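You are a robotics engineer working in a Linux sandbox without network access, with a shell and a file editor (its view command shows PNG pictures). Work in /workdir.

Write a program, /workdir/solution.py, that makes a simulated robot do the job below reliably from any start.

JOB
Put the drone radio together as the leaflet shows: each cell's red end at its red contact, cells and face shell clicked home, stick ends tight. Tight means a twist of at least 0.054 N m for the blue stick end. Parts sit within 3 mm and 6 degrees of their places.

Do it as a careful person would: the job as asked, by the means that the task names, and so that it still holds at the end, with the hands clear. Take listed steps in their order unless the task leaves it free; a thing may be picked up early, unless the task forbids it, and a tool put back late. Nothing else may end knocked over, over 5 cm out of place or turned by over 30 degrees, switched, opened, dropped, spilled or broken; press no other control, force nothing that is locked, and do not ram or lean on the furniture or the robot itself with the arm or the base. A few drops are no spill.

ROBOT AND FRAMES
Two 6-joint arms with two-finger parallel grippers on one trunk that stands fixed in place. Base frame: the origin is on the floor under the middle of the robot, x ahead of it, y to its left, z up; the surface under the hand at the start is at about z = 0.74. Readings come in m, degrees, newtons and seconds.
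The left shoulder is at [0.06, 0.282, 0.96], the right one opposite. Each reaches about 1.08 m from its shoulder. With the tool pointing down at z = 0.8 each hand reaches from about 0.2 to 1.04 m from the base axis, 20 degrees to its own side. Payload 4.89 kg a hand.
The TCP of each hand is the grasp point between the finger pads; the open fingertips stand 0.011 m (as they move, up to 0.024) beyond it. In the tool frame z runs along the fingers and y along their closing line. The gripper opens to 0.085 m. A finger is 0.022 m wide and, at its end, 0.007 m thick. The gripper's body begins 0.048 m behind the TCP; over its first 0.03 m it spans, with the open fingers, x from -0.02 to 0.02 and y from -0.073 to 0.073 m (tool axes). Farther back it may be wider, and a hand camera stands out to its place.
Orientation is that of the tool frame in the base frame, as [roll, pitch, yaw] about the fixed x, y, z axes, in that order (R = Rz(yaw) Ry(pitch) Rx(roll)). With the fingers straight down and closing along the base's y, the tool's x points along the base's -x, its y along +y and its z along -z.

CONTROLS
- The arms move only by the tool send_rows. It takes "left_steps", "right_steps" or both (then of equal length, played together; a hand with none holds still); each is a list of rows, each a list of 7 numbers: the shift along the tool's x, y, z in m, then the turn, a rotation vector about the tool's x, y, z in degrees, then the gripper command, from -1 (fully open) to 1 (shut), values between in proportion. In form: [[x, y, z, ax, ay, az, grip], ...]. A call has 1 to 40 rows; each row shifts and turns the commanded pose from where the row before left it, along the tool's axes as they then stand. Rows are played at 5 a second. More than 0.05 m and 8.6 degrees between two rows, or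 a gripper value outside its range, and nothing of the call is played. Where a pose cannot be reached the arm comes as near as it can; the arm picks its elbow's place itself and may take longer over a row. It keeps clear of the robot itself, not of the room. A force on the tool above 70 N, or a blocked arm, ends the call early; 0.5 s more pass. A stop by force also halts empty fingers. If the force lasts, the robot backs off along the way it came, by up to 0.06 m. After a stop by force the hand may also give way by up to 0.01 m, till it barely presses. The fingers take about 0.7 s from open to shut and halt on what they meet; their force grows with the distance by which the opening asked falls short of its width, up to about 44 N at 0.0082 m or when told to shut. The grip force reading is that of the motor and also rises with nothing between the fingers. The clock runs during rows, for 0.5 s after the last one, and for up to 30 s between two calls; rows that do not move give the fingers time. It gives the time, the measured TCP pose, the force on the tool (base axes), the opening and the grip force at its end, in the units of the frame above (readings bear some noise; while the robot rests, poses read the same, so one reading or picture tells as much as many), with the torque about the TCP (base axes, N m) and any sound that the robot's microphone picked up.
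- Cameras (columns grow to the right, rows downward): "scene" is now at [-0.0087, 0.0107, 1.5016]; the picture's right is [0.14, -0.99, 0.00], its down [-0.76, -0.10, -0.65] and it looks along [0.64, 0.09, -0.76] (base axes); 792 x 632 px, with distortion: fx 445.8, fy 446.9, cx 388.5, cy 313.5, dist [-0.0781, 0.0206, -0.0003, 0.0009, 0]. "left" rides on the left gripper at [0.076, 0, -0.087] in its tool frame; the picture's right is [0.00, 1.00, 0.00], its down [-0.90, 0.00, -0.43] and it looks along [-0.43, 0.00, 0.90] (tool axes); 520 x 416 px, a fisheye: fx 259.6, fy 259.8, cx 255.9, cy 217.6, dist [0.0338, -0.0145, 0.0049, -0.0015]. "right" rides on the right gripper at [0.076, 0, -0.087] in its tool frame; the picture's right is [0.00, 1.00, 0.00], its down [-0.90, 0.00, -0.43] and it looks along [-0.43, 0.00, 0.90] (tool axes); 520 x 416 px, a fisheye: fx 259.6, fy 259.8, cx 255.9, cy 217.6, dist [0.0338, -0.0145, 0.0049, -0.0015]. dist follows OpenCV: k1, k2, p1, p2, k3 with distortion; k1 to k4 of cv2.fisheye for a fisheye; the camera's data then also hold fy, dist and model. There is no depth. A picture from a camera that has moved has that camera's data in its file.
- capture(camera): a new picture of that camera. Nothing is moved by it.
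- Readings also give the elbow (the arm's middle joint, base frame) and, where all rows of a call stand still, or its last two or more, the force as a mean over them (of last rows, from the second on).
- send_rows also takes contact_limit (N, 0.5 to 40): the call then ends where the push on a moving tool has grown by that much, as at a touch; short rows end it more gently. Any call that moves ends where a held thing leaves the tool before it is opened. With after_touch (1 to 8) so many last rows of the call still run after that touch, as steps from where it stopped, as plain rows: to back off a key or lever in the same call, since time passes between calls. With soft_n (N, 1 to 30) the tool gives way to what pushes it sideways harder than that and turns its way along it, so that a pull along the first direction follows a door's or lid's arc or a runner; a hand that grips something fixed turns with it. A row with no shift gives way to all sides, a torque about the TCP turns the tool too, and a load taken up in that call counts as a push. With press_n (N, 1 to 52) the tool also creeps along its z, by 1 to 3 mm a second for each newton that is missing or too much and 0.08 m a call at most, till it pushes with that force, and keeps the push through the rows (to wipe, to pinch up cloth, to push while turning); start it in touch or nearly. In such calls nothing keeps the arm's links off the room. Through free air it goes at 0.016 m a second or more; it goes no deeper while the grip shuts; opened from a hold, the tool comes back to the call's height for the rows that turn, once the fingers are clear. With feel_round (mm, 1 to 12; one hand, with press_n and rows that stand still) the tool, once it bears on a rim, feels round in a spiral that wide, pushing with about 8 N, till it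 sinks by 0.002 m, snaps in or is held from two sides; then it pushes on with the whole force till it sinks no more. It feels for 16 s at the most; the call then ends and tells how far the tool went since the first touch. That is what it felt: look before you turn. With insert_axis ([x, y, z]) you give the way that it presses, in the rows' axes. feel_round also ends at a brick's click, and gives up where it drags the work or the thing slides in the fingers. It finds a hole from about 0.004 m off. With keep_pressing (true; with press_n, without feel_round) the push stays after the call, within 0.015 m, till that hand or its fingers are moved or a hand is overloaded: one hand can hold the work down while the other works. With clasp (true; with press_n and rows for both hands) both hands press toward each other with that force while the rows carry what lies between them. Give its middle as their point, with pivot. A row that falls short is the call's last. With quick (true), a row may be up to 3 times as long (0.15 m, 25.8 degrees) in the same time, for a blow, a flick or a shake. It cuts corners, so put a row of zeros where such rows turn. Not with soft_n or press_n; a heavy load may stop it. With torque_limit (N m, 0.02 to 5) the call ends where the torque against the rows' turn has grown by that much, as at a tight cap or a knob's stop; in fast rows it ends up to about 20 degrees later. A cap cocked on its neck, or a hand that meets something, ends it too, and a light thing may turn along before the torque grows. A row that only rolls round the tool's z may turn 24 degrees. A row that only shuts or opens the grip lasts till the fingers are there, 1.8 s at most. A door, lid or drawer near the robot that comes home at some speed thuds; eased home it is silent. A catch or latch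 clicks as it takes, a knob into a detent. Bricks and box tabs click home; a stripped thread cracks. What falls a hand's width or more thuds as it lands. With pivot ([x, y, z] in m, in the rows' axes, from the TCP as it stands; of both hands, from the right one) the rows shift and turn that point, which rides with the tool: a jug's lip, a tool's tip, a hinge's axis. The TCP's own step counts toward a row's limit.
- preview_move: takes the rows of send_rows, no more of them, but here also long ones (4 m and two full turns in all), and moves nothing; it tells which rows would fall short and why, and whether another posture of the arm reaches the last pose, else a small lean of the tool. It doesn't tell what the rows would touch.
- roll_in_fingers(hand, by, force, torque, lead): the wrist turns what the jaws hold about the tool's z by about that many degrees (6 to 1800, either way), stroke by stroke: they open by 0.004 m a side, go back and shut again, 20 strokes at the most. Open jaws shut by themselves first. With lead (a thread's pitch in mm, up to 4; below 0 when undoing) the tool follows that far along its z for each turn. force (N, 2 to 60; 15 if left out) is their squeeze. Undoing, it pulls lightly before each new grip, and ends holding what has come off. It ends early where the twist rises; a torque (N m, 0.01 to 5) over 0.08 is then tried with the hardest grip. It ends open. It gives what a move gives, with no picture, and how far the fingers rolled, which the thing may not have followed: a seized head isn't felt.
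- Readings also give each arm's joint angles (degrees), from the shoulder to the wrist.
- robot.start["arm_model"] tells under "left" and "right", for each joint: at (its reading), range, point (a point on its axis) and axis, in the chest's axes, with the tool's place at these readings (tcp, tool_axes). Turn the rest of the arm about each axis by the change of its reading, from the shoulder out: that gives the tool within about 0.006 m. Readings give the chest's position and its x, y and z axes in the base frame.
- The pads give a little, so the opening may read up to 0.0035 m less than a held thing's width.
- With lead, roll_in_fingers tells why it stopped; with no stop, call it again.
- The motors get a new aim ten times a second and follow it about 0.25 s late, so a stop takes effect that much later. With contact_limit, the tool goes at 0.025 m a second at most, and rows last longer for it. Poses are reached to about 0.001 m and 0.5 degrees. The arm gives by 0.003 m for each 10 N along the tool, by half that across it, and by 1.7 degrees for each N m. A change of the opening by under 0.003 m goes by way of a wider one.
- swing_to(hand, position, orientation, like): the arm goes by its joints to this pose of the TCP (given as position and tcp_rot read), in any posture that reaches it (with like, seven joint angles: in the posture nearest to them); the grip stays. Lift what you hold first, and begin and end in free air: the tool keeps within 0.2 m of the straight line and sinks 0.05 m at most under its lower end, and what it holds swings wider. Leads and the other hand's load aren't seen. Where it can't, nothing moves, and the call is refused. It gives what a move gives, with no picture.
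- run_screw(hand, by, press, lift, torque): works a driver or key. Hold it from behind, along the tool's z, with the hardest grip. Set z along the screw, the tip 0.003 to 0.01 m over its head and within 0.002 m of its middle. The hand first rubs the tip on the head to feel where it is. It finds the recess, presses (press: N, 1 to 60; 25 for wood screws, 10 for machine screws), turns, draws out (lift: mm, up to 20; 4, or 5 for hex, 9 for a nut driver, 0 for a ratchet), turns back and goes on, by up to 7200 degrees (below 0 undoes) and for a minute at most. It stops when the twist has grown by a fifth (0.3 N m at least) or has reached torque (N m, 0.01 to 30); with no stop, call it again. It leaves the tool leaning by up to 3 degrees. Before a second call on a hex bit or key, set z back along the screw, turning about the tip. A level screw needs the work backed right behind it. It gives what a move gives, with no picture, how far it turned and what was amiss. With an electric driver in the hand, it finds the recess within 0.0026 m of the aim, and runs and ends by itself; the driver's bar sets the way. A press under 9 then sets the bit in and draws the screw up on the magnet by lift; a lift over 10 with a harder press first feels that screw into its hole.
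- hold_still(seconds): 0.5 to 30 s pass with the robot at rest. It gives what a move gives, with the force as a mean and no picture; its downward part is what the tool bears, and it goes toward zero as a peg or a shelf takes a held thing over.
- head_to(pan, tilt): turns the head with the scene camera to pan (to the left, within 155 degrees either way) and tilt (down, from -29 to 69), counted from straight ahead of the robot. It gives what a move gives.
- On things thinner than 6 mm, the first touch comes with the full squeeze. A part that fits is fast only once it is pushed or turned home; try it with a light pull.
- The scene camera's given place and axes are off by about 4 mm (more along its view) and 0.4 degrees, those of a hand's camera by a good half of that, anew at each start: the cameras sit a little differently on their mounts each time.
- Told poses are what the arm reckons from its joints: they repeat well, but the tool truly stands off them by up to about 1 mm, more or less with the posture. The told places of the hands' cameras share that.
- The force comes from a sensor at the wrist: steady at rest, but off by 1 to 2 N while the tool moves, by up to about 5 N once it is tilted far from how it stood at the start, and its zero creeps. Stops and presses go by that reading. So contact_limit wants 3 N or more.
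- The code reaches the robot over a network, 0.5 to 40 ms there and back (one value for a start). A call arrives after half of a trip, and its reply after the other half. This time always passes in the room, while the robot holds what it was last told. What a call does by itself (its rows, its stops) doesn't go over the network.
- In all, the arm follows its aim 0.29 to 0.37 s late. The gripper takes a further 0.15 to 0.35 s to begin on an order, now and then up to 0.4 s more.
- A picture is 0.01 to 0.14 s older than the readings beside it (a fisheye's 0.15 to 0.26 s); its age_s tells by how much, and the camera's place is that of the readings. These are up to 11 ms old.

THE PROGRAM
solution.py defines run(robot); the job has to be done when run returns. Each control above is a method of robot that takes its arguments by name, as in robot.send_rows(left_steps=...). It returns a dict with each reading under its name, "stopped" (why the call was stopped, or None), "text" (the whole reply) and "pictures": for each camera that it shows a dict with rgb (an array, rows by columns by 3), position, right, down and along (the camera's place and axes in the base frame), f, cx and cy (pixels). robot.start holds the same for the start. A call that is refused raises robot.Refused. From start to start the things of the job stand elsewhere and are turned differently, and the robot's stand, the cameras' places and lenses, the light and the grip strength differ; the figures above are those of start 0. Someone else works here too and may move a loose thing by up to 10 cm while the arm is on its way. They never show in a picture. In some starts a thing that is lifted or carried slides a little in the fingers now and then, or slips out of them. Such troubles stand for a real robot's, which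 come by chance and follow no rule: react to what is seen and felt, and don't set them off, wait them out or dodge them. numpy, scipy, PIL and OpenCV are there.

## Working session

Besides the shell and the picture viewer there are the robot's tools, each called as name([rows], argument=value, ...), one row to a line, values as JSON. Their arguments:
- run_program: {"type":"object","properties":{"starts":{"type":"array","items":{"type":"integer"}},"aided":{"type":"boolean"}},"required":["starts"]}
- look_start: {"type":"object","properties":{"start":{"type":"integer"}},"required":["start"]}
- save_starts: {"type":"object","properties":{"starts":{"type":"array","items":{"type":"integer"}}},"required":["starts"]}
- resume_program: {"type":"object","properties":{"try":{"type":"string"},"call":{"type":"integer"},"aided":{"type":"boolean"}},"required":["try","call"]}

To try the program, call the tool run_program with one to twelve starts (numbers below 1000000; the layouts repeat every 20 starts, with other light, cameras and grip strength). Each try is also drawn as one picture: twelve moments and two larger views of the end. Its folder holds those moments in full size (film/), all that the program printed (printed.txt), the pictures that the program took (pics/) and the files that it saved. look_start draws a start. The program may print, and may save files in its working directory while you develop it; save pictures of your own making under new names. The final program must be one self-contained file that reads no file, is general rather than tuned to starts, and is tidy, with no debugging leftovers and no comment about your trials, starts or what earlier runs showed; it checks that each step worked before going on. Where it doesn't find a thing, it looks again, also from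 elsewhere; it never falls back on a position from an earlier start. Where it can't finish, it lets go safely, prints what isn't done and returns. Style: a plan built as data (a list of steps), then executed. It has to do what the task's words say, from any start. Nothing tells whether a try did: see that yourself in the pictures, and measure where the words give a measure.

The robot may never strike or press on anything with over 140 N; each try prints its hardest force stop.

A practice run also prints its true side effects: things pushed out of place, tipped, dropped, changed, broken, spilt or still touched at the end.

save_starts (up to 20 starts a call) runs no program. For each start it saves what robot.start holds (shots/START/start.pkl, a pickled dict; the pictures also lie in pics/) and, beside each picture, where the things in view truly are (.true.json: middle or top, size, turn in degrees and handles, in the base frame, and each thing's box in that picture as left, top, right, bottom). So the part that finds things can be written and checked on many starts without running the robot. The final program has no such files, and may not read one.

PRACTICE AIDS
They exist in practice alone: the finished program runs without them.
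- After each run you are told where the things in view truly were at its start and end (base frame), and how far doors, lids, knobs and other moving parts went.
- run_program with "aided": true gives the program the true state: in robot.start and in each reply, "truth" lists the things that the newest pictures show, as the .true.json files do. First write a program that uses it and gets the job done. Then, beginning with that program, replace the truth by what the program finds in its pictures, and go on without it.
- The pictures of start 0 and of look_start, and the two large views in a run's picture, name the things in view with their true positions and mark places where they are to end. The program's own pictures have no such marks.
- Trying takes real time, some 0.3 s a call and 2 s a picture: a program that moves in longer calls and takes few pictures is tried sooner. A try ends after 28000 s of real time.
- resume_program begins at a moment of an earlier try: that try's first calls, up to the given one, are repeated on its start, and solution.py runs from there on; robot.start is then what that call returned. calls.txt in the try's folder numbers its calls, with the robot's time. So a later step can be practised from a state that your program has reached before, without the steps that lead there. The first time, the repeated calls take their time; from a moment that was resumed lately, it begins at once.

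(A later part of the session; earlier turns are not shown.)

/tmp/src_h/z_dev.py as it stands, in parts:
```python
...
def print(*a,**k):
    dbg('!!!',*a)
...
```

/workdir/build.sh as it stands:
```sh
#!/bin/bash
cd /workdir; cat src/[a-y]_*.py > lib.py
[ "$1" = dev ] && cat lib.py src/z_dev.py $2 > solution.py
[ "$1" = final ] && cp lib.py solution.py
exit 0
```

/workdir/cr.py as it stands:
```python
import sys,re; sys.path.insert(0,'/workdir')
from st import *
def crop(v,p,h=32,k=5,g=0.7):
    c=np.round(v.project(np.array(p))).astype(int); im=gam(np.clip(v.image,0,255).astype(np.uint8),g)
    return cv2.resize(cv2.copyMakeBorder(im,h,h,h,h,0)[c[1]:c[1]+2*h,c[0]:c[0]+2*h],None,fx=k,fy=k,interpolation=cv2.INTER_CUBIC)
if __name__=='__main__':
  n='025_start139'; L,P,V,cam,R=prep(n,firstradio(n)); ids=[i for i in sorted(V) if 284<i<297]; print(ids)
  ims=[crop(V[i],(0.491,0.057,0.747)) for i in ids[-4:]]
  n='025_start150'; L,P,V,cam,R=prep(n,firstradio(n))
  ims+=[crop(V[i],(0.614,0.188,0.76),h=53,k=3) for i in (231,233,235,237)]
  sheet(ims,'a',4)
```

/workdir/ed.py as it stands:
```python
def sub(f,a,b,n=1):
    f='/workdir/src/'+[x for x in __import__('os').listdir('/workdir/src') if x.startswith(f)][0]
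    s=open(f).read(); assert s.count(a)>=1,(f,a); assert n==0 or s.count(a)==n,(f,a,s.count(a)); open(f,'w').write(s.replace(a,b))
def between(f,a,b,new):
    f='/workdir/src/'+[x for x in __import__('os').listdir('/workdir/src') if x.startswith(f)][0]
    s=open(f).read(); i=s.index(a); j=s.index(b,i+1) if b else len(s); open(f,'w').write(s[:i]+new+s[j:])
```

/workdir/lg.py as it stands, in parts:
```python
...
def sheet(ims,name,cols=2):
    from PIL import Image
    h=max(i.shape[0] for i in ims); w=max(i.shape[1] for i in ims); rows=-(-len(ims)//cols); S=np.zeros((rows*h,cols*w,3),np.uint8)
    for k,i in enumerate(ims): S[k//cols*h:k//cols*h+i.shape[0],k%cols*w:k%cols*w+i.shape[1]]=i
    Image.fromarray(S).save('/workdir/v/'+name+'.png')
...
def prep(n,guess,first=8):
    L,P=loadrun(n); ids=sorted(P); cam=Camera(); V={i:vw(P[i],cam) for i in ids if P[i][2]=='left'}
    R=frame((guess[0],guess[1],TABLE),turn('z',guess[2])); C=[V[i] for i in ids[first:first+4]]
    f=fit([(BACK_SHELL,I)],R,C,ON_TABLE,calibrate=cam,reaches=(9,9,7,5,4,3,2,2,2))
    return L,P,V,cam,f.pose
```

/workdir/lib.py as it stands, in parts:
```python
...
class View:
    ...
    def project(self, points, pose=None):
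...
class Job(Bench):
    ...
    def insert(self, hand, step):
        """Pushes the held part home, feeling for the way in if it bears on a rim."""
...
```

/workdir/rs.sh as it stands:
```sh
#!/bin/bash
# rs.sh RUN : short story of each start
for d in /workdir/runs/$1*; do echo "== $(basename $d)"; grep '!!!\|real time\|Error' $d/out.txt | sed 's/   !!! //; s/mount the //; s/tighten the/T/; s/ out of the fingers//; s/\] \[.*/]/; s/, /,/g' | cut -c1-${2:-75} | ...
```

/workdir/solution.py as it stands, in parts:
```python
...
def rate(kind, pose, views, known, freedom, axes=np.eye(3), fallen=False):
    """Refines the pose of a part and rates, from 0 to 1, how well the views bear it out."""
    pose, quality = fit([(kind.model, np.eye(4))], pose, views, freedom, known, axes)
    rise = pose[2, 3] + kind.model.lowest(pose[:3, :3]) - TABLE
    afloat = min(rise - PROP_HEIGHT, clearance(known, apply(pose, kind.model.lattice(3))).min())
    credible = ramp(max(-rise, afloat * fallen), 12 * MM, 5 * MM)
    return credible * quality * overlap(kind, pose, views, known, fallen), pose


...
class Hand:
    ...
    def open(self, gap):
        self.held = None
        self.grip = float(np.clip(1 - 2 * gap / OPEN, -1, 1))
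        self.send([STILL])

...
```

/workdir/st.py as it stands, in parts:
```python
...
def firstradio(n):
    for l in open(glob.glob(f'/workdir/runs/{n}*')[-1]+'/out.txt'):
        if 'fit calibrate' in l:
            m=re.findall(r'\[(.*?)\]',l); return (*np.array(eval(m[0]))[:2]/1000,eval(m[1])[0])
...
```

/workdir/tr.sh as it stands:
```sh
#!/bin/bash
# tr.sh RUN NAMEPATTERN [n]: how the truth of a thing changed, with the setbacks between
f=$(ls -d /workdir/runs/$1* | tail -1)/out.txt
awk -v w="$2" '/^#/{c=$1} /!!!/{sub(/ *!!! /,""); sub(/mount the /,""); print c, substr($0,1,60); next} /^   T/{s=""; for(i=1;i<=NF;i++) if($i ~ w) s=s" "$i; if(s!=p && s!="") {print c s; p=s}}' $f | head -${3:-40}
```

run_program(starts=[300,301,303,305,306,308,310,312,314,318], aided=true)

```text
start 300: the program ran to its end; ended at 1266 s after 539 calls; force stops 0; side effects: none; picture: runs/033_start300/film.png
truly, at the start (base frame, m): radio back shell middle [0.662, 0.094, 0.751], turned -177.0 degrees; stick gimbal middle [0.682, -0.222, 0.762], turned 78.0 degrees; stick gimbal middle [0.704, -0.019, 0.762], turned -87.0 degrees; lithium cell middle [0.517, 0.072, 0.757], turned 82.0 degrees; lithium cell middle [0.596, -0.033, 0.749], turned -73.0 degrees; radio face shell middle [0.624, 0.272, 0.757], turned -5.0 degrees; blue stick end middle [0.664, -0.077, 0.749], turned -37.0 degrees; blue stick end middle [0.742, -0.082, 0.749], turned -132.0 degrees; purple spacer middle [0.588, 0.511, 0.763], turned -90.0 degrees; purple spacer middle [0.638, 0.511, 0.763], turned -90.0 degrees; red plug middle [0.62, -0.272, 0.746], turned 180.0 degrees; blue plug middle [0.565, -0.317, 0.746], turned 180.0 degrees; green plug middle [0.51, -0.28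, 0.746], turned 180.0 degrees; purple spacer middle [0.688, 0.511, 0.763], turned -90.0 degrees; yellow plug middle [0.675, -0.33, 0.746], turned 180.0 degrees; purple spacer middle [0.738, 0.511, 0.763], turned -90.0 degrees
truly, at the end (base frame, m): radio back shell middle [0.665, 0.092, 0.751], turned -178.0 degrees; stick gimbal middle [0.713, 0.082, 0.766], turned 91.0 degrees; stick gimbal middle [0.617, 0.079, 0.766], turned 1.0 degrees; radio face shell middle [0.665, 0.103, 0.771], turned -179.0 degrees; blue stick end middle [0.617, 0.079, 0.79], turned -96.0 degrees; blue stick end middle [0.713, 0.082, 0.79], turned 35.0 degrees; purple spacer middle [0.588, 0.511, 0.763], turned -90.0 degrees; brass thumb nut middle [0.588, 0.559, 0.753], turned -90.0 degrees; orange motor arm middle [0.583, 0.674, 0.757], turned -90.0 degrees; purple spacer middle [0.638, 0.511, 0.763], turned -90.0 degrees; brass thumb nut middle [0.638, 0.559, 0.753], turned -90.0 degrees; green plug middle [0.51, -0.28, 0.746], turned 180.0 degrees; blue plug middle [0.565, -0.317, 0.746], turned 180.0 degrees

start 301: the program ran to its end; ended at 1106 s after 465 calls; force stops 0; side effects: none; picture: runs/033_start301/film.png
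truly, at the start (base frame, m): radio back shell middle [0.617, 0.103, 0.751], turned -93.0 degrees; stick gimbal middle [0.452, -0.012, 0.762], turned 36.0 degrees; stick gimbal middle [0.58, -0.025, 0.762], turned 177.0 degrees; lithium cell middle [0.419, 0.191, 0.749], turned 88.0 degrees; lithium cell middle [0.435, 0.073, 0.751], turned -170.0 degrees; radio face shell middle [0.59, 0.363, 0.757], turned 148.0 degrees; blue stick end middle [0.735, 0.158, 0.749], turned -25.0 degrees; blue stick end middle [0.689, -0.105, 0.749], turned 179.0 degrees; red plug middle [0.57, -0.222, 0.746], turned 180.0 degrees; yellow plug middle [0.625, -0.28, 0.746], turned 180.0 degrees; peg block middle [0.62, -0.085, 0.747], turned -90.0 degrees; cell rest middle [0.473, 0.135, 0.749], turned -85.0 degrees; blue plug middle [0.515, -0.267, 0.746], turned 180.0 degrees; green plug middle [0.46, -0.23, 0.746], turned 180.0 degrees; purple spacer middle [0.538, 0.561, 0.763], turned -90.0 degrees; purple spacer middle [0.588, 0.561, 0.763], turned -90.0 degrees
truly, at the end (base frame, m): radio back shell middle [0.617, 0.102, 0.751], turned -94.0 degrees; stick gimbal middle [0.625, 0.053, 0.766], turned 85.0 degrees; stick gimbal middle [0.631, 0.149, 0.766], turned 175.0 degrees; radio face shell middle [0.606, 0.103, 0.771], turned -94.0 degrees; blue stick end middle [0.631, 0.149, 0.79], turned -59.0 degrees; blue stick end middle [0.625, 0.053, 0.79], turned 180.0 degrees; purple spacer middle [0.538, 0.561, 0.763], turned -90.0 degrees; brass thumb nut middle [0.538, 0.609, 0.753], turned -90.0 degrees; purple spacer middle [0.588, 0.561, 0.763], turned -90.0 degrees; brass thumb nut middle [0.588, 0.609, 0.753], turned -90.0 degrees; orange motor arm middle [0.533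, 0.724, 0.757], turned -90.0 degrees; purple spacer middle [0.638, 0.561, 0.763], turned -90.0 degrees; brass thumb nut middle [0.638, 0.609, 0.753], turned -90.0 degrees; peg board middle [0.638, 0.585, 0.747], turned -90.0 degrees

start 303: the program ran to its end; ended at 954 s after 430 calls; force stops 0; side effects: none; picture: runs/033_start303/film.png
truly, at the start (base frame, m): radio back shell middle [0.701, 0.036, 0.751], turned -65.0 degrees; stick gimbal middle [0.557, -0.155, 0.762], turned -48.0 degrees; stick gimbal middle [0.863, -0.214, 0.762], turned 35.0 degrees; lithium cell middle [0.53, 0.243, 0.749], turned 16.0 degrees; lithium cell middle [0.509, -0.026, 0.751], turned -14.0 degrees; radio face shell middle [0.717, 0.283, 0.757], turned -73.0 degrees; blue stick end middle [0.669, -0.137, 0.749], turned 3.0 degrees; blue stick end middle [0.735, -0.121, 0.749], turned -105.0 degrees; blue plug middle [0.565, -0.367, 0.746], turned 180.0 degrees; yellow plug middle [0.675, -0.38, 0.746], turned 180.0 degrees; red plug middle [0.62, -0.322, 0.746], turned 180.0 degrees; green plug middle [0.51, -0.33, 0.746], turned 180.0 degrees; peg block middle [0.67, -0.185, 0.747], turned -90.0 degrees; cell rest middle [0.536, 0.019, 0.749], turned -86.0 degrees; purple spacer middle [0.588, 0.461, 0.763], turned -90.0 degrees; purple spacer middle [0.638, 0.461, 0.763], turned -90.0 degrees
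truly, at the end (base frame, m): radio back shell middle [0.703, 0.035, 0.751], turned -66.0 degrees; stick gimbal middle [0.693, 0.083, 0.766], turned -67.0 degrees; stick gimbal middle [0.733, -0.004, 0.766], turned 114.0 degrees; radio face shell middle [0.693, 0.03, 0.771], turned -66.0 degrees; blue stick end middle [0.693, 0.083, 0.79], turned -52.0 degrees; blue stick end middle [0.733, -0.004, 0.79], turned -100.0 degrees; purple spacer middle [0.588, 0.461, 0.763], turned -90.0 degrees; brass thumb nut middle [0.588, 0.509, 0.753], turned -90.0 degrees; orange motor arm middle [0.583, 0.624, 0.757], turned -90.0 degrees; green plug middle [0.51, -0.33, 0.746], turned 180.0 degrees; blue plug middle [0.565, -0.367, 0.746], turned 180.0 degrees; purple spacer middle [0.638, 0.461, 0.763], turned -90.0 degrees; brass thumb nut middle [0.638, 0.509, 0.753], turned -90.0 degrees

start 305: the program ran to its end; ended at 1042 s after 444 calls; force stops 0; side effects: none; picture: runs/033_start305/film.png
truly, at the start (base frame, m): radio back shell middle [0.624, 0.055, 0.751], turned -117.0 degrees; stick gimbal middle [0.694, -0.179, 0.762], turned -12.0 degrees; stick gimbal middle [0.476, -0.161, 0.762], turned 177.0 degrees; lithium cell middle [0.412, 0.26, 0.749], turned 176.0 degrees; lithium cell middle [0.466, -0.059, 0.749], turned -57.0 degrees; radio face shell middle [0.578, 0.359, 0.757], turned 101.0 degrees; blue stick end middle [0.589, -0.154, 0.759], turned 63.0 degrees; blue stick end middle [0.674, -0.125, 0.749], turned 30.0 degrees; radio leaflet middle [0.865, 0.072, 0.873], turned -85.0 degrees; purple spacer middle [0.638, 0.511, 0.763], turned -90.0 degrees; wiring chart middle [0.89, -0.5, 0.923], turned -90.0 degrees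; red antenna middle [0.688, 0.559, 0.777], turned -90.0 degrees; purple spacer middle [0.588, 0.511, 0.763], turned -90.0 degrees; yellow plug middle [0.575, -0.33, 0.746], turned 180.0 degrees; purple spacer middle [0.538, 0.511, 0.763], turned -90.0 degrees; brass thumb nut middle [0.638, 0.559, 0.753], turned -90.0 degrees
truly, at the end (base frame, m): radio back shell middle [0.629, 0.054, 0.751], turned -118.0 degrees; stick gimbal middle [0.662, 0.091, 0.766], turned -29.0 degrees; stick gimbal middle [0.617, 0.006, 0.766], turned 151.0 degrees; radio face shell middle [0.62, 0.059, 0.771], turned -118.0 degrees; blue stick end middle [0.662, 0.091, 0.79], turned -150.0 degrees; blue stick end middle [0.617, 0.006, 0.79], turned 27.0 degrees; purple spacer middle [0.488, 0.511, 0.763], turned -90.0 degrees; brass thumb nut middle [0.488, 0.559, 0.753], turned -90.0 degrees; purple spacer middle [0.538, 0.511, 0.763], turned -90.0 degrees; brass thumb nut middle [0.538, 0.559, 0.753], turned -90.0 degrees; orange motor arm middle [0.483, 0.674, 0.757], turned -90.0 degrees; purple spacer middle [0.588, 0.511, 0.763], turned -90.0 degrees; brass thumb nut middle [0.588, 0.559, 0.753], turned -90.0 degrees; silver motor arm middle [0.548, 0.674, 0.757], turned -90.0 degrees; blue plug middle [0.465, -0.317, 0.746], turned 180.0 degrees; peg board middle [0.588, 0.535, 0.747], turned -90.0 degrees

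start 306: the program ran to its end; ended at 1219 s after 539 calls; force stops 0; side effects: none; picture: runs/033_start306/film.png
truly, at the start (base frame, m): radio back shell middle [0.729, 0.092, 0.751], turned 8.0 degrees; stick gimbal middle [0.547, -0.089, 0.762], turned -13.0 degrees; stick gimbal middle [0.759, -0.032, 0.762], turned -179.0 degrees; lithium cell middle [0.561, 0.2, 0.749], turned -48.0 degrees; lithium cell middle [0.548, -0.008, 0.757], turned -90.0 degrees; radio face shell middle [0.748, 0.368, 0.757], turned 76.0 degrees; blue stick end middle [0.647, -0.058, 0.749], turned -101.0 degrees; blue stick end middle [0.617, -0.136, 0.749], turned -79.0 degrees; green plug middle [0.56, -0.28, 0.746], turned 180.0 degrees; blue plug middle [0.615, -0.317, 0.746], turned 180.0 degrees; red plug middle [0.67, -0.272, 0.746], turned 180.0 degrees; peg block middle [0.72, -0.135, 0.747], turned -90.0 degrees; yellow plug middle [0.725, -0.33, 0.746], turned 180.0 degrees; cell rest middle [0.547, 0.044, 0.749], turned -90.0 degrees; purple spacer middle [0.688, 0.511, 0.763], turned -90.0 degrees; purple spacer middle [0.638, 0.511, 0.763], turned -90.0 degrees
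truly, at the end (base frame, m): radio back shell middle [0.732, 0.087, 0.751], turned 6.0 degrees; stick gimbal middle [0.683, 0.093, 0.766], turned -84.0 degrees; stick gimbal middle [0.778, 0.104, 0.766], turned -84.0 degrees; radio face shell middle [0.733, 0.076, 0.771], turned 6.0 degrees; blue stick end middle [0.778, 0.104, 0.79], turned -95.0 degrees; blue stick end middle [0.683, 0.093, 0.79], turned 166.0 degrees; purple spacer middle [0.638, 0.511, 0.763], turned -90.0 degrees; brass thumb nut middle [0.638, 0.559, 0.753], turned -90.0 degrees

start 308: the program ran to its end; ended at 1163 s after 500 calls; force stops 0; side effects: none; picture: runs/033_start308/film.png
truly, at the start (base frame, m): radio back shell middle [0.612, 0.104, 0.751], turned -85.0 degrees; stick gimbal middle [0.612, -0.203, 0.762], turned -30.0 degrees; stick gimbal middle [0.506, -0.195, 0.762], turned -74.0 degrees; lithium cell middle [0.455, 0.085, 0.757], turned 72.0 degrees; lithium cell middle [0.46, -0.038, 0.749], turned 79.0 degrees; radio face shell middle [0.542, 0.372, 0.757], turned -122.0 degrees; blue stick end middle [0.641, -0.055, 0.749], turned -178.0 degrees; blue stick end middle [0.584, -0.088, 0.749], turned 169.0 degrees; purple spacer middle [0.588, 0.511, 0.763], turned -90.0 degrees; purple spacer middle [0.638, 0.511, 0.763], turned -90.0 degrees; purple spacer middle [0.538, 0.511, 0.763], turned -90.0 degrees; red plug middle [0.52, -0.272, 0.746], turned 180.0 degrees; yellow plug middle [0.575, -0.33, 0.746], turned 180.0 degrees; purple spacer middle [0.488, 0.511, 0.763], turned -90.0 degrees; blue plug middle [0.465, -0.317, 0.746], turned 180.0 degrees; peg board middle [0.588, 0.535, 0.747], turned -90.0 degrees
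truly, at the end (base frame, m): radio back shell middle [0.611, 0.098, 0.751], turned -87.0 degrees; stick gimbal middle [0.62, 0.147, 0.766], turned 92.0 degrees; stick gimbal middle [0.626, 0.051, 0.766], turned 2.0 degrees; radio face shell middle [0.601, 0.097, 0.771], turned -87.0 degrees; blue stick end middle [0.62, 0.147, 0.79], turned -22.0 degrees; blue stick end middle [0.626, 0.051, 0.79], turned 175.0 degrees; purple spacer middle [0.488, 0.511, 0.763], turned -90.0 degrees; brass thumb nut middle [0.488, 0.559, 0.753], turned -90.0 degrees; purple spacer middle [0.538, 0.511, 0.763], turned -90.0 degrees; brass thumb nut middle [0.538, 0.559, 0.753], turned -90.0 degrees; orange motor arm middle [0.483, 0.674, 0.757], turned -90.0 degrees; purple spacer middle [0.588, 0.511, 0.763], turned -90.0 degrees; brass thumb nut middle [0.588, 0.559, 0.753], turned -90.0 degrees; silver motor arm middle [0.548, 0.674, 0.757], turned -90.0 degrees; blue plug middle [0.465, -0.317, 0.746], turned 180.0 degrees; peg board middle [0.588, 0.535, 0.747], turned -90.0 degrees

start 310: the program ran to its end; ended at 1438 s after 508 calls; force stops 0; side effects: rc cell1 on the floor; picture: runs/033_start310/film.png
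truly, at the start (base frame, m): radio back shell middle [0.667, 0.069, 0.751], turned -90.0 degrees; stick gimbal middle [0.676, -0.079, 0.762], turned -18.0 degrees; stick gimbal middle [0.429, 0.095, 0.762], turned -23.0 degrees; lithium cell middle [0.543, 0.073, 0.752], turned 18.0 degrees; lithium cell middle [0.441, -0.007, 0.749], turned -75.0 degrees; radio face shell middle [0.532, 0.278, 0.757], turned -151.0 degrees; blue stick end middle [0.51, -0.124, 0.749], turned 41.0 degrees; blue stick end middle [0.664, -0.239, 0.749], turned 149.0 degrees; purple spacer middle [0.638, 0.511, 0.763], turned -90.0 degrees; purple spacer middle [0.588, 0.511, 0.763], turned -90.0 degrees; purple spacer middle [0.688, 0.511, 0.763], turned -90.0 degrees; green plug middle [0.46, -0.28, 0.746], turned 180.0 degrees; purple spacer middle [0.538, 0.511, 0.763], turned -90.0 degrees; blue plug middle [0.515, -0.317, 0.746], turned 180.0 degrees; red plug middle [0.57, -0.272, 0.746], turned 180.0 degrees; peg board middle [0.638, 0.535, 0.747], turned -90.0 degrees
truly, at the end (base frame, m): radio back shell middle [0.667, 0.068, 0.751], turned -90.0 degrees; stick gimbal middle [0.676, -0.079, 0.762], turned -18.0 degrees; stick gimbal middle [0.429, 0.095, 0.762], turned -23.0 degrees; lithium cell middle [0.626, 0.028, 0.757], turned -90.0 degrees; radio face shell middle [0.532, 0.278, 0.757], turned -151.0 degrees; blue stick end middle [0.51, -0.124, 0.749], turned 41.0 degrees; blue stick end middle [0.664, -0.239, 0.749], turned 149.0 degrees; purple spacer middle [0.538, 0.511, 0.763], turned -90.0 degrees; brass thumb nut middle [0.538, 0.559, 0.753], turned -90.0 degrees; purple spacer middle [0.588, 0.511, 0.763], turned -90.0 degrees; orange motor arm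 middle [0.533, 0.674, 0.757], turned -90.0 degrees; brass thumb nut middle [0.588, 0.559, 0.753], turned -90.0 degrees; blue plug middle [0.515, -0.317, 0.746], turned 180.0 degrees; green plug middle [0.46, -0.28, 0.746], turned 180.0 degrees; purple spacer middle [0.638, 0.511, 0.763], turned -90.0 degrees; silver motor arm middle [0.598, 0.674, 0.757], turned -90.0 degrees

start 312: the program ran to its end; ended at 1008 s after 443 calls; force stops 0; side effects: none; picture: runs/033_start312/film.png
truly, at the start (base frame, m): radio back shell middle [0.688, 0.125, 0.751], turned 72.0 degrees; stick gimbal middle [0.519, -0.011, 0.762], turned 122.0 degrees; stick gimbal middle [0.771, -0.072, 0.762], turned -138.0 degrees; lithium cell middle [0.553, 0.364, 0.749], turned -139.0 degrees; lithium cell middle [0.541, 0.115, 0.757], turned -89.0 degrees; radio face shell middle [0.707, 0.434, 0.757], turned 42.0 degrees; blue stick end middle [0.587, -0.046, 0.749], turned 122.0 degrees; blue stick end middle [0.729, -0.011, 0.749], turned -78.0 degrees; red plug middle [0.62, -0.172, 0.746], turned 180.0 degrees; blue plug middle [0.565, -0.217, 0.746], turned 180.0 degrees; green plug middle [0.51, -0.18, 0.746], turned 180.0 degrees; yellow plug middle [0.675, -0.23, 0.746], turned 180.0 degrees; peg block middle [0.67, -0.035, 0.747], turned -90.0 degrees; cell rest middle [0.539, 0.167, 0.749], turned -89.0 degrees; radio leaflet middle [0.955, 0.207, 0.873], turned -83.0 degrees; purple spacer middle [0.688, 0.611, 0.763], turned -90.0 degrees
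truly, at the end (base frame, m): radio back shell middle [0.687, 0.126, 0.751], turned 72.0 degrees; stick gimbal middle [0.692, 0.175, 0.766], turned -19.0 degrees; stick gimbal middle [0.662, 0.084, 0.766], turned 161.0 degrees; radio face shell middle [0.697, 0.123, 0.772], turned 72.0 degrees; blue stick end middle [0.662, 0.084, 0.79], turned -16.0 degrees; blue stick end middle [0.692, 0.175, 0.79], turned -86.0 degrees; purple spacer middle [0.588, 0.611, 0.763], turned -90.0 degrees; brass thumb nut middle [0.588, 0.659, 0.753], turned -90.0 degrees; purple spacer middle [0.638, 0.611, 0.763], turned -90.0 degrees

start 314: the program ran to its end; ended at 1074 s after 471 calls; force stops 0; side effects: none; picture: runs/033_start314/film.png
truly, at the start (base frame, m): radio back shell middle [0.589, 0.148, 0.751], turned -90.0 degrees; stick gimbal middle [0.433, 0.018, 0.762], turned -57.0 degrees; stick gimbal middle [0.474, 0.359, 0.762], turned -109.0 degrees; lithium cell middle [0.468, 0.242, 0.752], turned 161.0 degrees; lithium cell middle [0.367, 0.102, 0.749], turned 77.0 degrees; radio face shell middle [0.597, 0.356, 0.757], turned -96.0 degrees; blue stick end middle [0.462, -0.054, 0.749], turned -144.0 degrees; blue stick end middle [0.658, -0.014, 0.749], turned 164.0 degrees; peg block middle [0.57, -0.035, 0.747], turned -90.0 degrees; purple spacer middle [0.488, 0.611, 0.763], turned -90.0 degrees; purple spacer middle [0.538, 0.611, 0.763], turned -90.0 degrees; red plug middle [0.52, -0.172, 0.746], turned 180.0 degrees; purple spacer middle [0.588, 0.611, 0.763], turned -90.0 degrees; yellow plug middle [0.575, -0.23, 0.746], turned 180.0 degrees; purple spacer middle [0.638, 0.611, 0.763], turned -90.0 degrees; brass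 thumb nut middle [0.488, 0.659, 0.753], turned -90.0 degrees
truly, at the end (base frame, m): radio back shell middle [0.589, 0.164, 0.751], turned -93.0 degrees; stick gimbal middle [0.597, 0.115, 0.766], turned -94.0 degrees; stick gimbal middle [0.603, 0.211, 0.766], turned -94.0 degrees; radio face shell middle [0.578, 0.164, 0.771], turned -93.0 degrees; blue stick end middle [0.603, 0.211, 0.79], turned -148.0 degrees; blue stick end middle [0.597, 0.115, 0.79], turned 96.0 degrees; purple spacer middle [0.488, 0.611, 0.763], turned -90.0 degrees; purple spacer middle [0.538, 0.611, 0.763], turned -90.0 degrees; brass thumb nut middle [0.488, 0.659, 0.753], turned -90.0 degrees; brass thumb nut middle [0.538, 0.659, 0.753], turned -90.0 degrees; purple spacer middle [0.588, 0.611, 0.763], turned -90.0 degrees; orange motor arm middle [0.483, 0.774, 0.757], turned -90.0 degrees; brass thumb nut middle [0.588, 0.659, 0.753], turned -90.0 degrees; peg board middle [0.588, 0.635, 0.747], turned -90.0 degrees; purple spacer middle [0.638, 0.611, 0.763], turned -90.0 degrees

start 318: the program ran to its end; ended at 1405 s after 587 calls; force stops 0; side effects: none; picture: runs/033_start318/film.png
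truly, at the start (base frame, m): radio back shell middle [0.751, 0.069, 0.751], turned -91.0 degrees; stick gimbal middle [0.597, -0.121, 0.762], turned -118.0 degrees; stick gimbal middle [0.828, -0.1, 0.762], turned 6.0 degrees; lithium cell middle [0.578, 0.207, 0.749], turned 163.0 degrees; lithium cell middle [0.616, -0.016, 0.749], turned 109.0 degrees; radio face shell middle [0.684, 0.281, 0.757], turned -8.0 degrees; blue stick end middle [0.665, -0.089, 0.749], turned -134.0 degrees; blue stick end middle [0.728, -0.184, 0.749], turned 19.0 degrees; green plug middle [0.56, -0.28, 0.746], turned 180.0 degrees; blue plug middle [0.615, -0.317, 0.746], turned 180.0 degrees; purple spacer middle [0.638, 0.511, 0.763], turned -90.0 degrees; purple spacer middle [0.688, 0.511, 0.763], turned -90.0 degrees; red plug middle [0.67, -0.272, 0.746], turned 180.0 degrees; cell rest middle [0.552, 0.051, 0.749], turned -82.0 degrees; purple spacer middle [0.738, 0.511, 0.763], turned -90.0 degrees; peg block middle [0.72, -0.135, 0.747], turned -90.0 degrees
truly, at the end (base frame, m): radio back shell middle [0.762, 0.088, 0.751], turned -91.0 degrees; stick gimbal middle [0.772, 0.04, 0.766], turned -92.0 degrees; stick gimbal middle [0.775, 0.136, 0.766], turned -2.0 degrees; radio face shell middle [0.752, 0.089, 0.771], turned -91.0 degrees; blue stick end middle [0.772, 0.04, 0.79], turned 27.0 degrees; blue stick end middle [0.775, 0.136, 0.79], turned 117.0 degrees; purple spacer middle [0.638, 0.511, 0.763], turned -90.0 degrees; brass thumb nut middle [0.638, 0.559, 0.753], turned -90.0 degrees
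```

```bash
cd /workdir; ./rs.sh 033 60 | sed 's/DROP [a-z ]* [0-9.]* [^|]*|//g' | cut -c1-900; cat /tmp/tf.txt | cut -c1-140
```

```text
== 033_start300
right cell: the cell slipped|left cell: the cell slipped|left cell: the cell has to be taken afresh|left cell: the fingers missed the cell|right gimbal: the gimbal slipped|left gimbal: the gimbal slipped|face shell: the face shell slipped|face shell: the radio has been moved|right stick end: the stick end slipped|left stick end: the stick end slipped|2 left stick end: the stick end has to be taken afresh|The radio is together.|real time 1420 cpu 190|
== 033_start301
right cell: the cell slipped|left cell: the cell slipped|left gimbal: the gimbal slipped|right gimbal: the gimbal slipped|face shell: the face shell slipped|face shell: the radio has been moved|right stick end: the stick end slipped|right stick end: the stick end has to be taken afresh|left stick end: the stick end slipped|The radio is together.|real time 1396 cpu 200|
== 033_start303
right cell: the cell slipped|left cell: the cell slipped|left gimbal: the gimbal slipped|right gimbal: the gimbal has been moved|right gimbal: the gimbal slipped|face shell: the face shell slipped|right stick end: the stick end slipped|left stick end: the stick end slipped|The radio is together.|real time 903 cpu 87|
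== 033_start305
right cell: the cell slipped|left cell: the cell slipped|left gimbal: the gimbal slipped|left gimbal: the fingers missed the gimbal|right gimbal: the gimbal slipped|face shell: the face shell slipped|right stick end: the stick end slipped|left stick end: the stick end slipped|left stick end: the stick end has to be taken afresh|The radio is together.|real time 1274 cpu 173|
== 033_start306
right cell: the cell slipped|left cell: the cell slipped|2 left cell: it is not home|right gimbal: the gimbal slipped|left gimbal: the gimbal slipped|face shell: the face shell slipped|face shell: the radio has been moved|right stick end: the stick end slipped|left stick end: the stick end slipped|2 left stick end: the stick end has to be taken afresh|The radio is together.|real time 1401 cpu 169|
== 033_start308
right cell: the cell slipped|2 left cell: the cell slipped|left gimbal: the gimbal slipped|right gimbal: the gimbal slipped|face shell: the face shell slipped|face shell: the radio has been moved|right stick end: the stick end slipped|right stick end: the stick end has to be taken afresh|left stick end: the stick end slipped|left stick end: the stick end has to be taken afresh|The radio is together.|real time 1405 cpu 187|
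== 033_start310
right cell: the fingers met something|right cell: the cell has to be taken afresh|right cell: the cell slipped|right cell: the cell is not where it was|20 left cell: no loose cell is in sight|Not done: left cell,mount the right gimbal,mount the left gi|real time 2317 cpu 865|
== 033_start312
right cell: the cell slipped|left cell: the cell slipped|left cell: the cell has to be taken afresh|right gimbal: the gimbal slipped|left gimbal: the gimbal slipped|face shell: the face shell slipped|right stick end: the stick end slipped|left stick end: the stick end slipped|left stick end: the stick end has to be taken afresh|The radio is together.|real time 1091 cpu 120|
== 033_start314
right cell: the cell slipped|left cell: the cell slipped|left cell: the cell has to be taken afresh|right gimbal: the gimbal slipped|left gimbal: the gimbal slipped|face shell: the face shell slipped|face shell: the radio has been moved|right stick end: the stick end slipped|left stick end: the stick end slipped|The radio is together.|real time 1298 cpu 168|
== 033_start318
right cell: the cell has been moved|right cell: the cell slipped|left cell: the cell slipped|left cell: the cell has to be taken afresh|left gimbal: the gimbal slipped|3 right gimbal: the gimbal slipped|face shell: the face shell slipped|face shell: the radio has been moved|right stick end: the stick end slipped|right stick end: the stick end has to be taken afresh|left stick end: the stick end slipped|left stick end: the stick end has to be taken afresh|The radio is together.|real time 1629 cpu 251|
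15 150 stick end (528, 530) [ 520 -168  747] t 86 -> [ 1.46  1.37 92.77  2.19  1.09]
21 212 gimbal (212, 214) [689  -9 760] t 90 -> [ 1.12  1.78 90.85 22.3   0.36]
24 212 stick end (324, 326) [709  98 783] t 0 -> [1.64 0.98 0.45 9.22 1.06]
25 213 gimbal (204, 206) [684 181 763] t 140 -> [ 0.19 56.99 89.83 30.9   0.19]
26 213 gimbal (208, 210) [684 181 763] t 140 -> [  0.24 137.09 116.87 172.45   0.24]
27 213 gimbal (336, 338) [684 181 763] t 140 -> [  1.47   5.02 144.72 107.92   0.63]
30 213 gimbal (507, 509) [696 206 770] t 12 -> [ 2.34  2.07 10.94 36.56  0.83]
38 213 face shell (934, 936) [671 167 782] t 17 -> [  0.35  16.12   9.27 129.26   0.08]
40 215 cell (48, 50) [544  12 759] t 93 -> [  2.05 161.15  93.61  71.82   2.05]
41 215 cell (52, 54) [544  12 759] t 93 -> [ 2.11  1.21 81.63 88.53  2.01]
1238 s 49 found 44 wrong 2 median [ 1.64  1.4  16.87 25.92  0.19]
11 147 stick end (310, 312) [528  26 747] t 88 -> [ 1.49  2.4  86.9   2.56  1.44]
19 136 stick end (341, 343) [710 -47 747] t 86 -> [  1.48 134.86   0.43   2.14   1.48]
37 142 gimbal (227, 229) [686 119 782] t 37 -> [  1.44  10.03 136.83  42.23   1.08]
38 142 face shell (295, 297) [682 204 780] t 14 -> [ 1.08  1.05 14.69 49.71  0.34]
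52 155 stick end (309, 311) [674 -62 747] t 86 -> [  1.57 151.49  90.51   3.04   1.57]
53 155 stick end (313, 315) [674 -62 747] t 86 -> [ 1.52  1.07 81.42  5.25  1.5 ]
61 167 stick end (355, 357) [560  51 749] t 180 -> [ 1.48 97.79  0.    3.52  1.48]
637 s 67 found 63 wrong 4 median [ 1.54  1.05 84.13 15.58  0.07]
```

```bash
cd /workdir && ./tr.sh 033_start310 'cell' 16; grep -n 'DROP\|heard: thud' runs/033_start310/out.txt | cut -c1-220 | head
```

```text
#3 cell[543,73,752]y18t10 cell[441,-7,749]y-75t0
#34 right cell: the fingers met something
#50 right cell: the cell has to be taken afresh
#57 cell[470,-200,749]y45t17 cell[441,-7,749]y-75t0
#71 DROP right cell 0.24 [484.5, 2.7, 783.7] [0.206, -0.979, 0.0
#73 right cell: the cell slipped out of the fingers
#78 cell[470,-200,749]y45t17 cell[830,398,9]y52t80
#88 right cell: the cell is not where it was
#120 cell[625,28,784]y-90t18 cell[830,398,9]y52t80
#122 cell[626,28,775]y-90t18 cell[830,398,9]y52t80
#129 cell[626,28,757]y-90t17 cell[830,398,9]y52t80
#147 left cell: no loose cell is in sight
#163 left cell: no loose cell is in sight
#183 left cell: no loose cell is in sight
#203 left cell: no loose cell is in sight
#223 left cell: no loose cell is in sight
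119:   !!! DROP right cell 0.24 [484.5, 2.7, 783.7] [0.206, -0.979, 0.001]
120:#72 t160 _bring2<mount<carry_out [3] l p[485.3,2.2,801.4] r[179.8,0.0,101.8] F[-0.05,0.11,-0.35] Tz0.01 g28.4/0 heard: thud
121:#73 t162 _bring2<mount<carry_out [5] l p[485.3,2.2,801.4] r[179.8,0.0,101.8] F[-0.19,0.13,-0.31] Tz0.01 g0.0/25 heard: thud,thud
```

```bash
cd /workdir && cat > /tmp/v1.py <<'E'
import sys; sys.path.insert(0,'/workdir')
from cr import *
n='033_start310'; L,P,V,cam,R=prep(n,firstradio(n)); ids=[i for i in sorted(V) if 55<i<86]; print(ids)
ims=[]
for i in (63,65,82,84):
    if i in V:
        im=np.clip(V[i].image,0,255).astype(np.uint8).copy(); c=V[i].project(np.array([0.4845,0.0027,0.74])).astype(int); cv2.circle(im,tuple(map(int,c)),4,(255,0,255),1); ims.append(im)
sheet(ims,'a',2)
print([(t['name'],t['centre'],t['yaw']) for i in ids for t in P[i][3] if 'rest' in t['name']][::3])
E
python /tmp/v1.py
```

```text
[57, 59, 61, 63, 65, 78, 80, 82, 84]
[('cell rest', [0.51, 0.019, 0.749], -99.0), ('cell rest', [0.51, 0.019, 0.749], -99.0), ('cell rest', [0.51, 0.019, 0.749], -99.0)]
```

View /workdir/v/a.png

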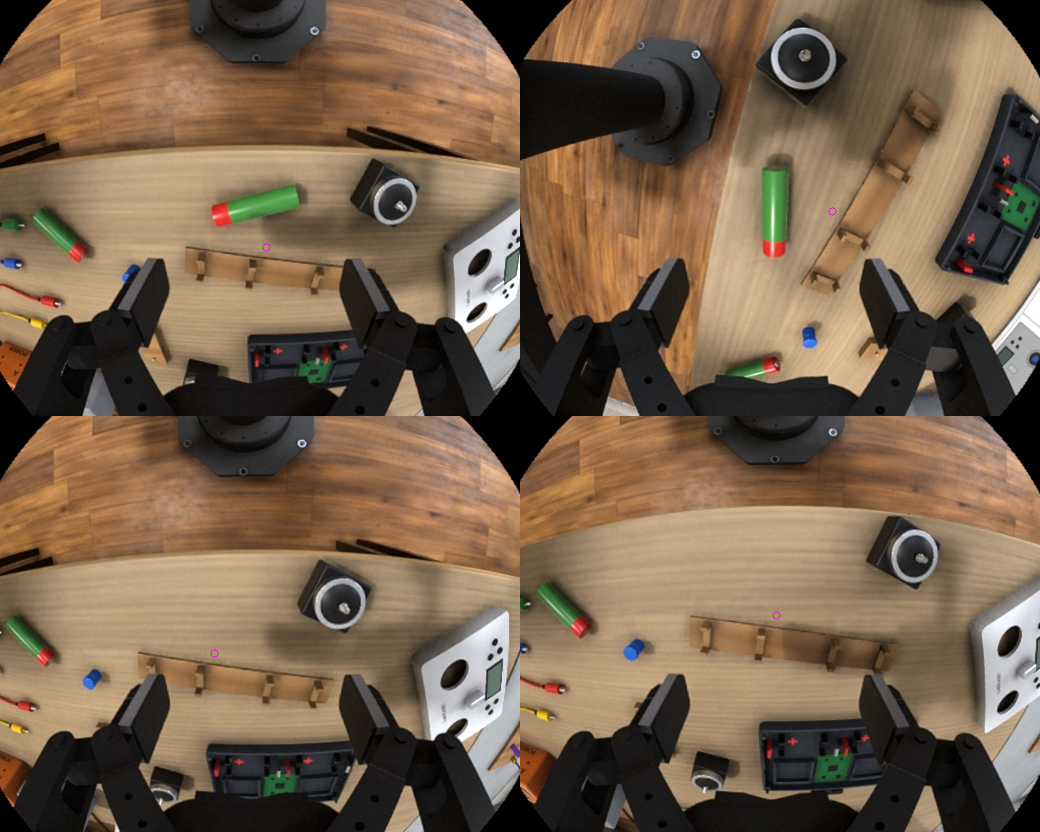

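```bash
cd /workdir && python - <<'E'
from ed import *
sub('d_',"max(-rise, afloat * fallen)","max(-rise, afloat if fallen else 0)")
sub('d_','''    """Refines the pose of a part and rates, from 0 to 1, how well the views bear it out."""
''','''    """Refines the pose of a part and rates, from 0 to 1, how well the views bear it out.

    No part can be sunk in the table, and a fallen one has to lie on something.
    """
''')
E
./build.sh final && cp -r src /tmp/src_i && awk 'length>100{print FILENAME": "FNR": "length}' solution.py; wc -l solution.py; grep -n 'truth\|dbg\|open(' solution.py | grep -v 'hand.open\|self.open\|def open'; python -c "
import ast,re
s=open('solution.py').read(); t=ast.parse(s)
names=[n.name for n in ast.walk(t) if isinstance(n,(ast.FunctionDef,ast.ClassDef))]+[x.id for n in t.body if isinstance(n,ast.Assign) for y in n.targets for x in ast.walk(y) if isinstance(x,ast.Name)]
print('unused',[n for n in names if len(re.findall(r'\b'+n+r'\b',s))<2])
import solution"; md5sum solution.py
```

```text
1688 solution.py
unused ['run']
2931f65c3df653a06cb1de43fee2b01c  solution.py
```

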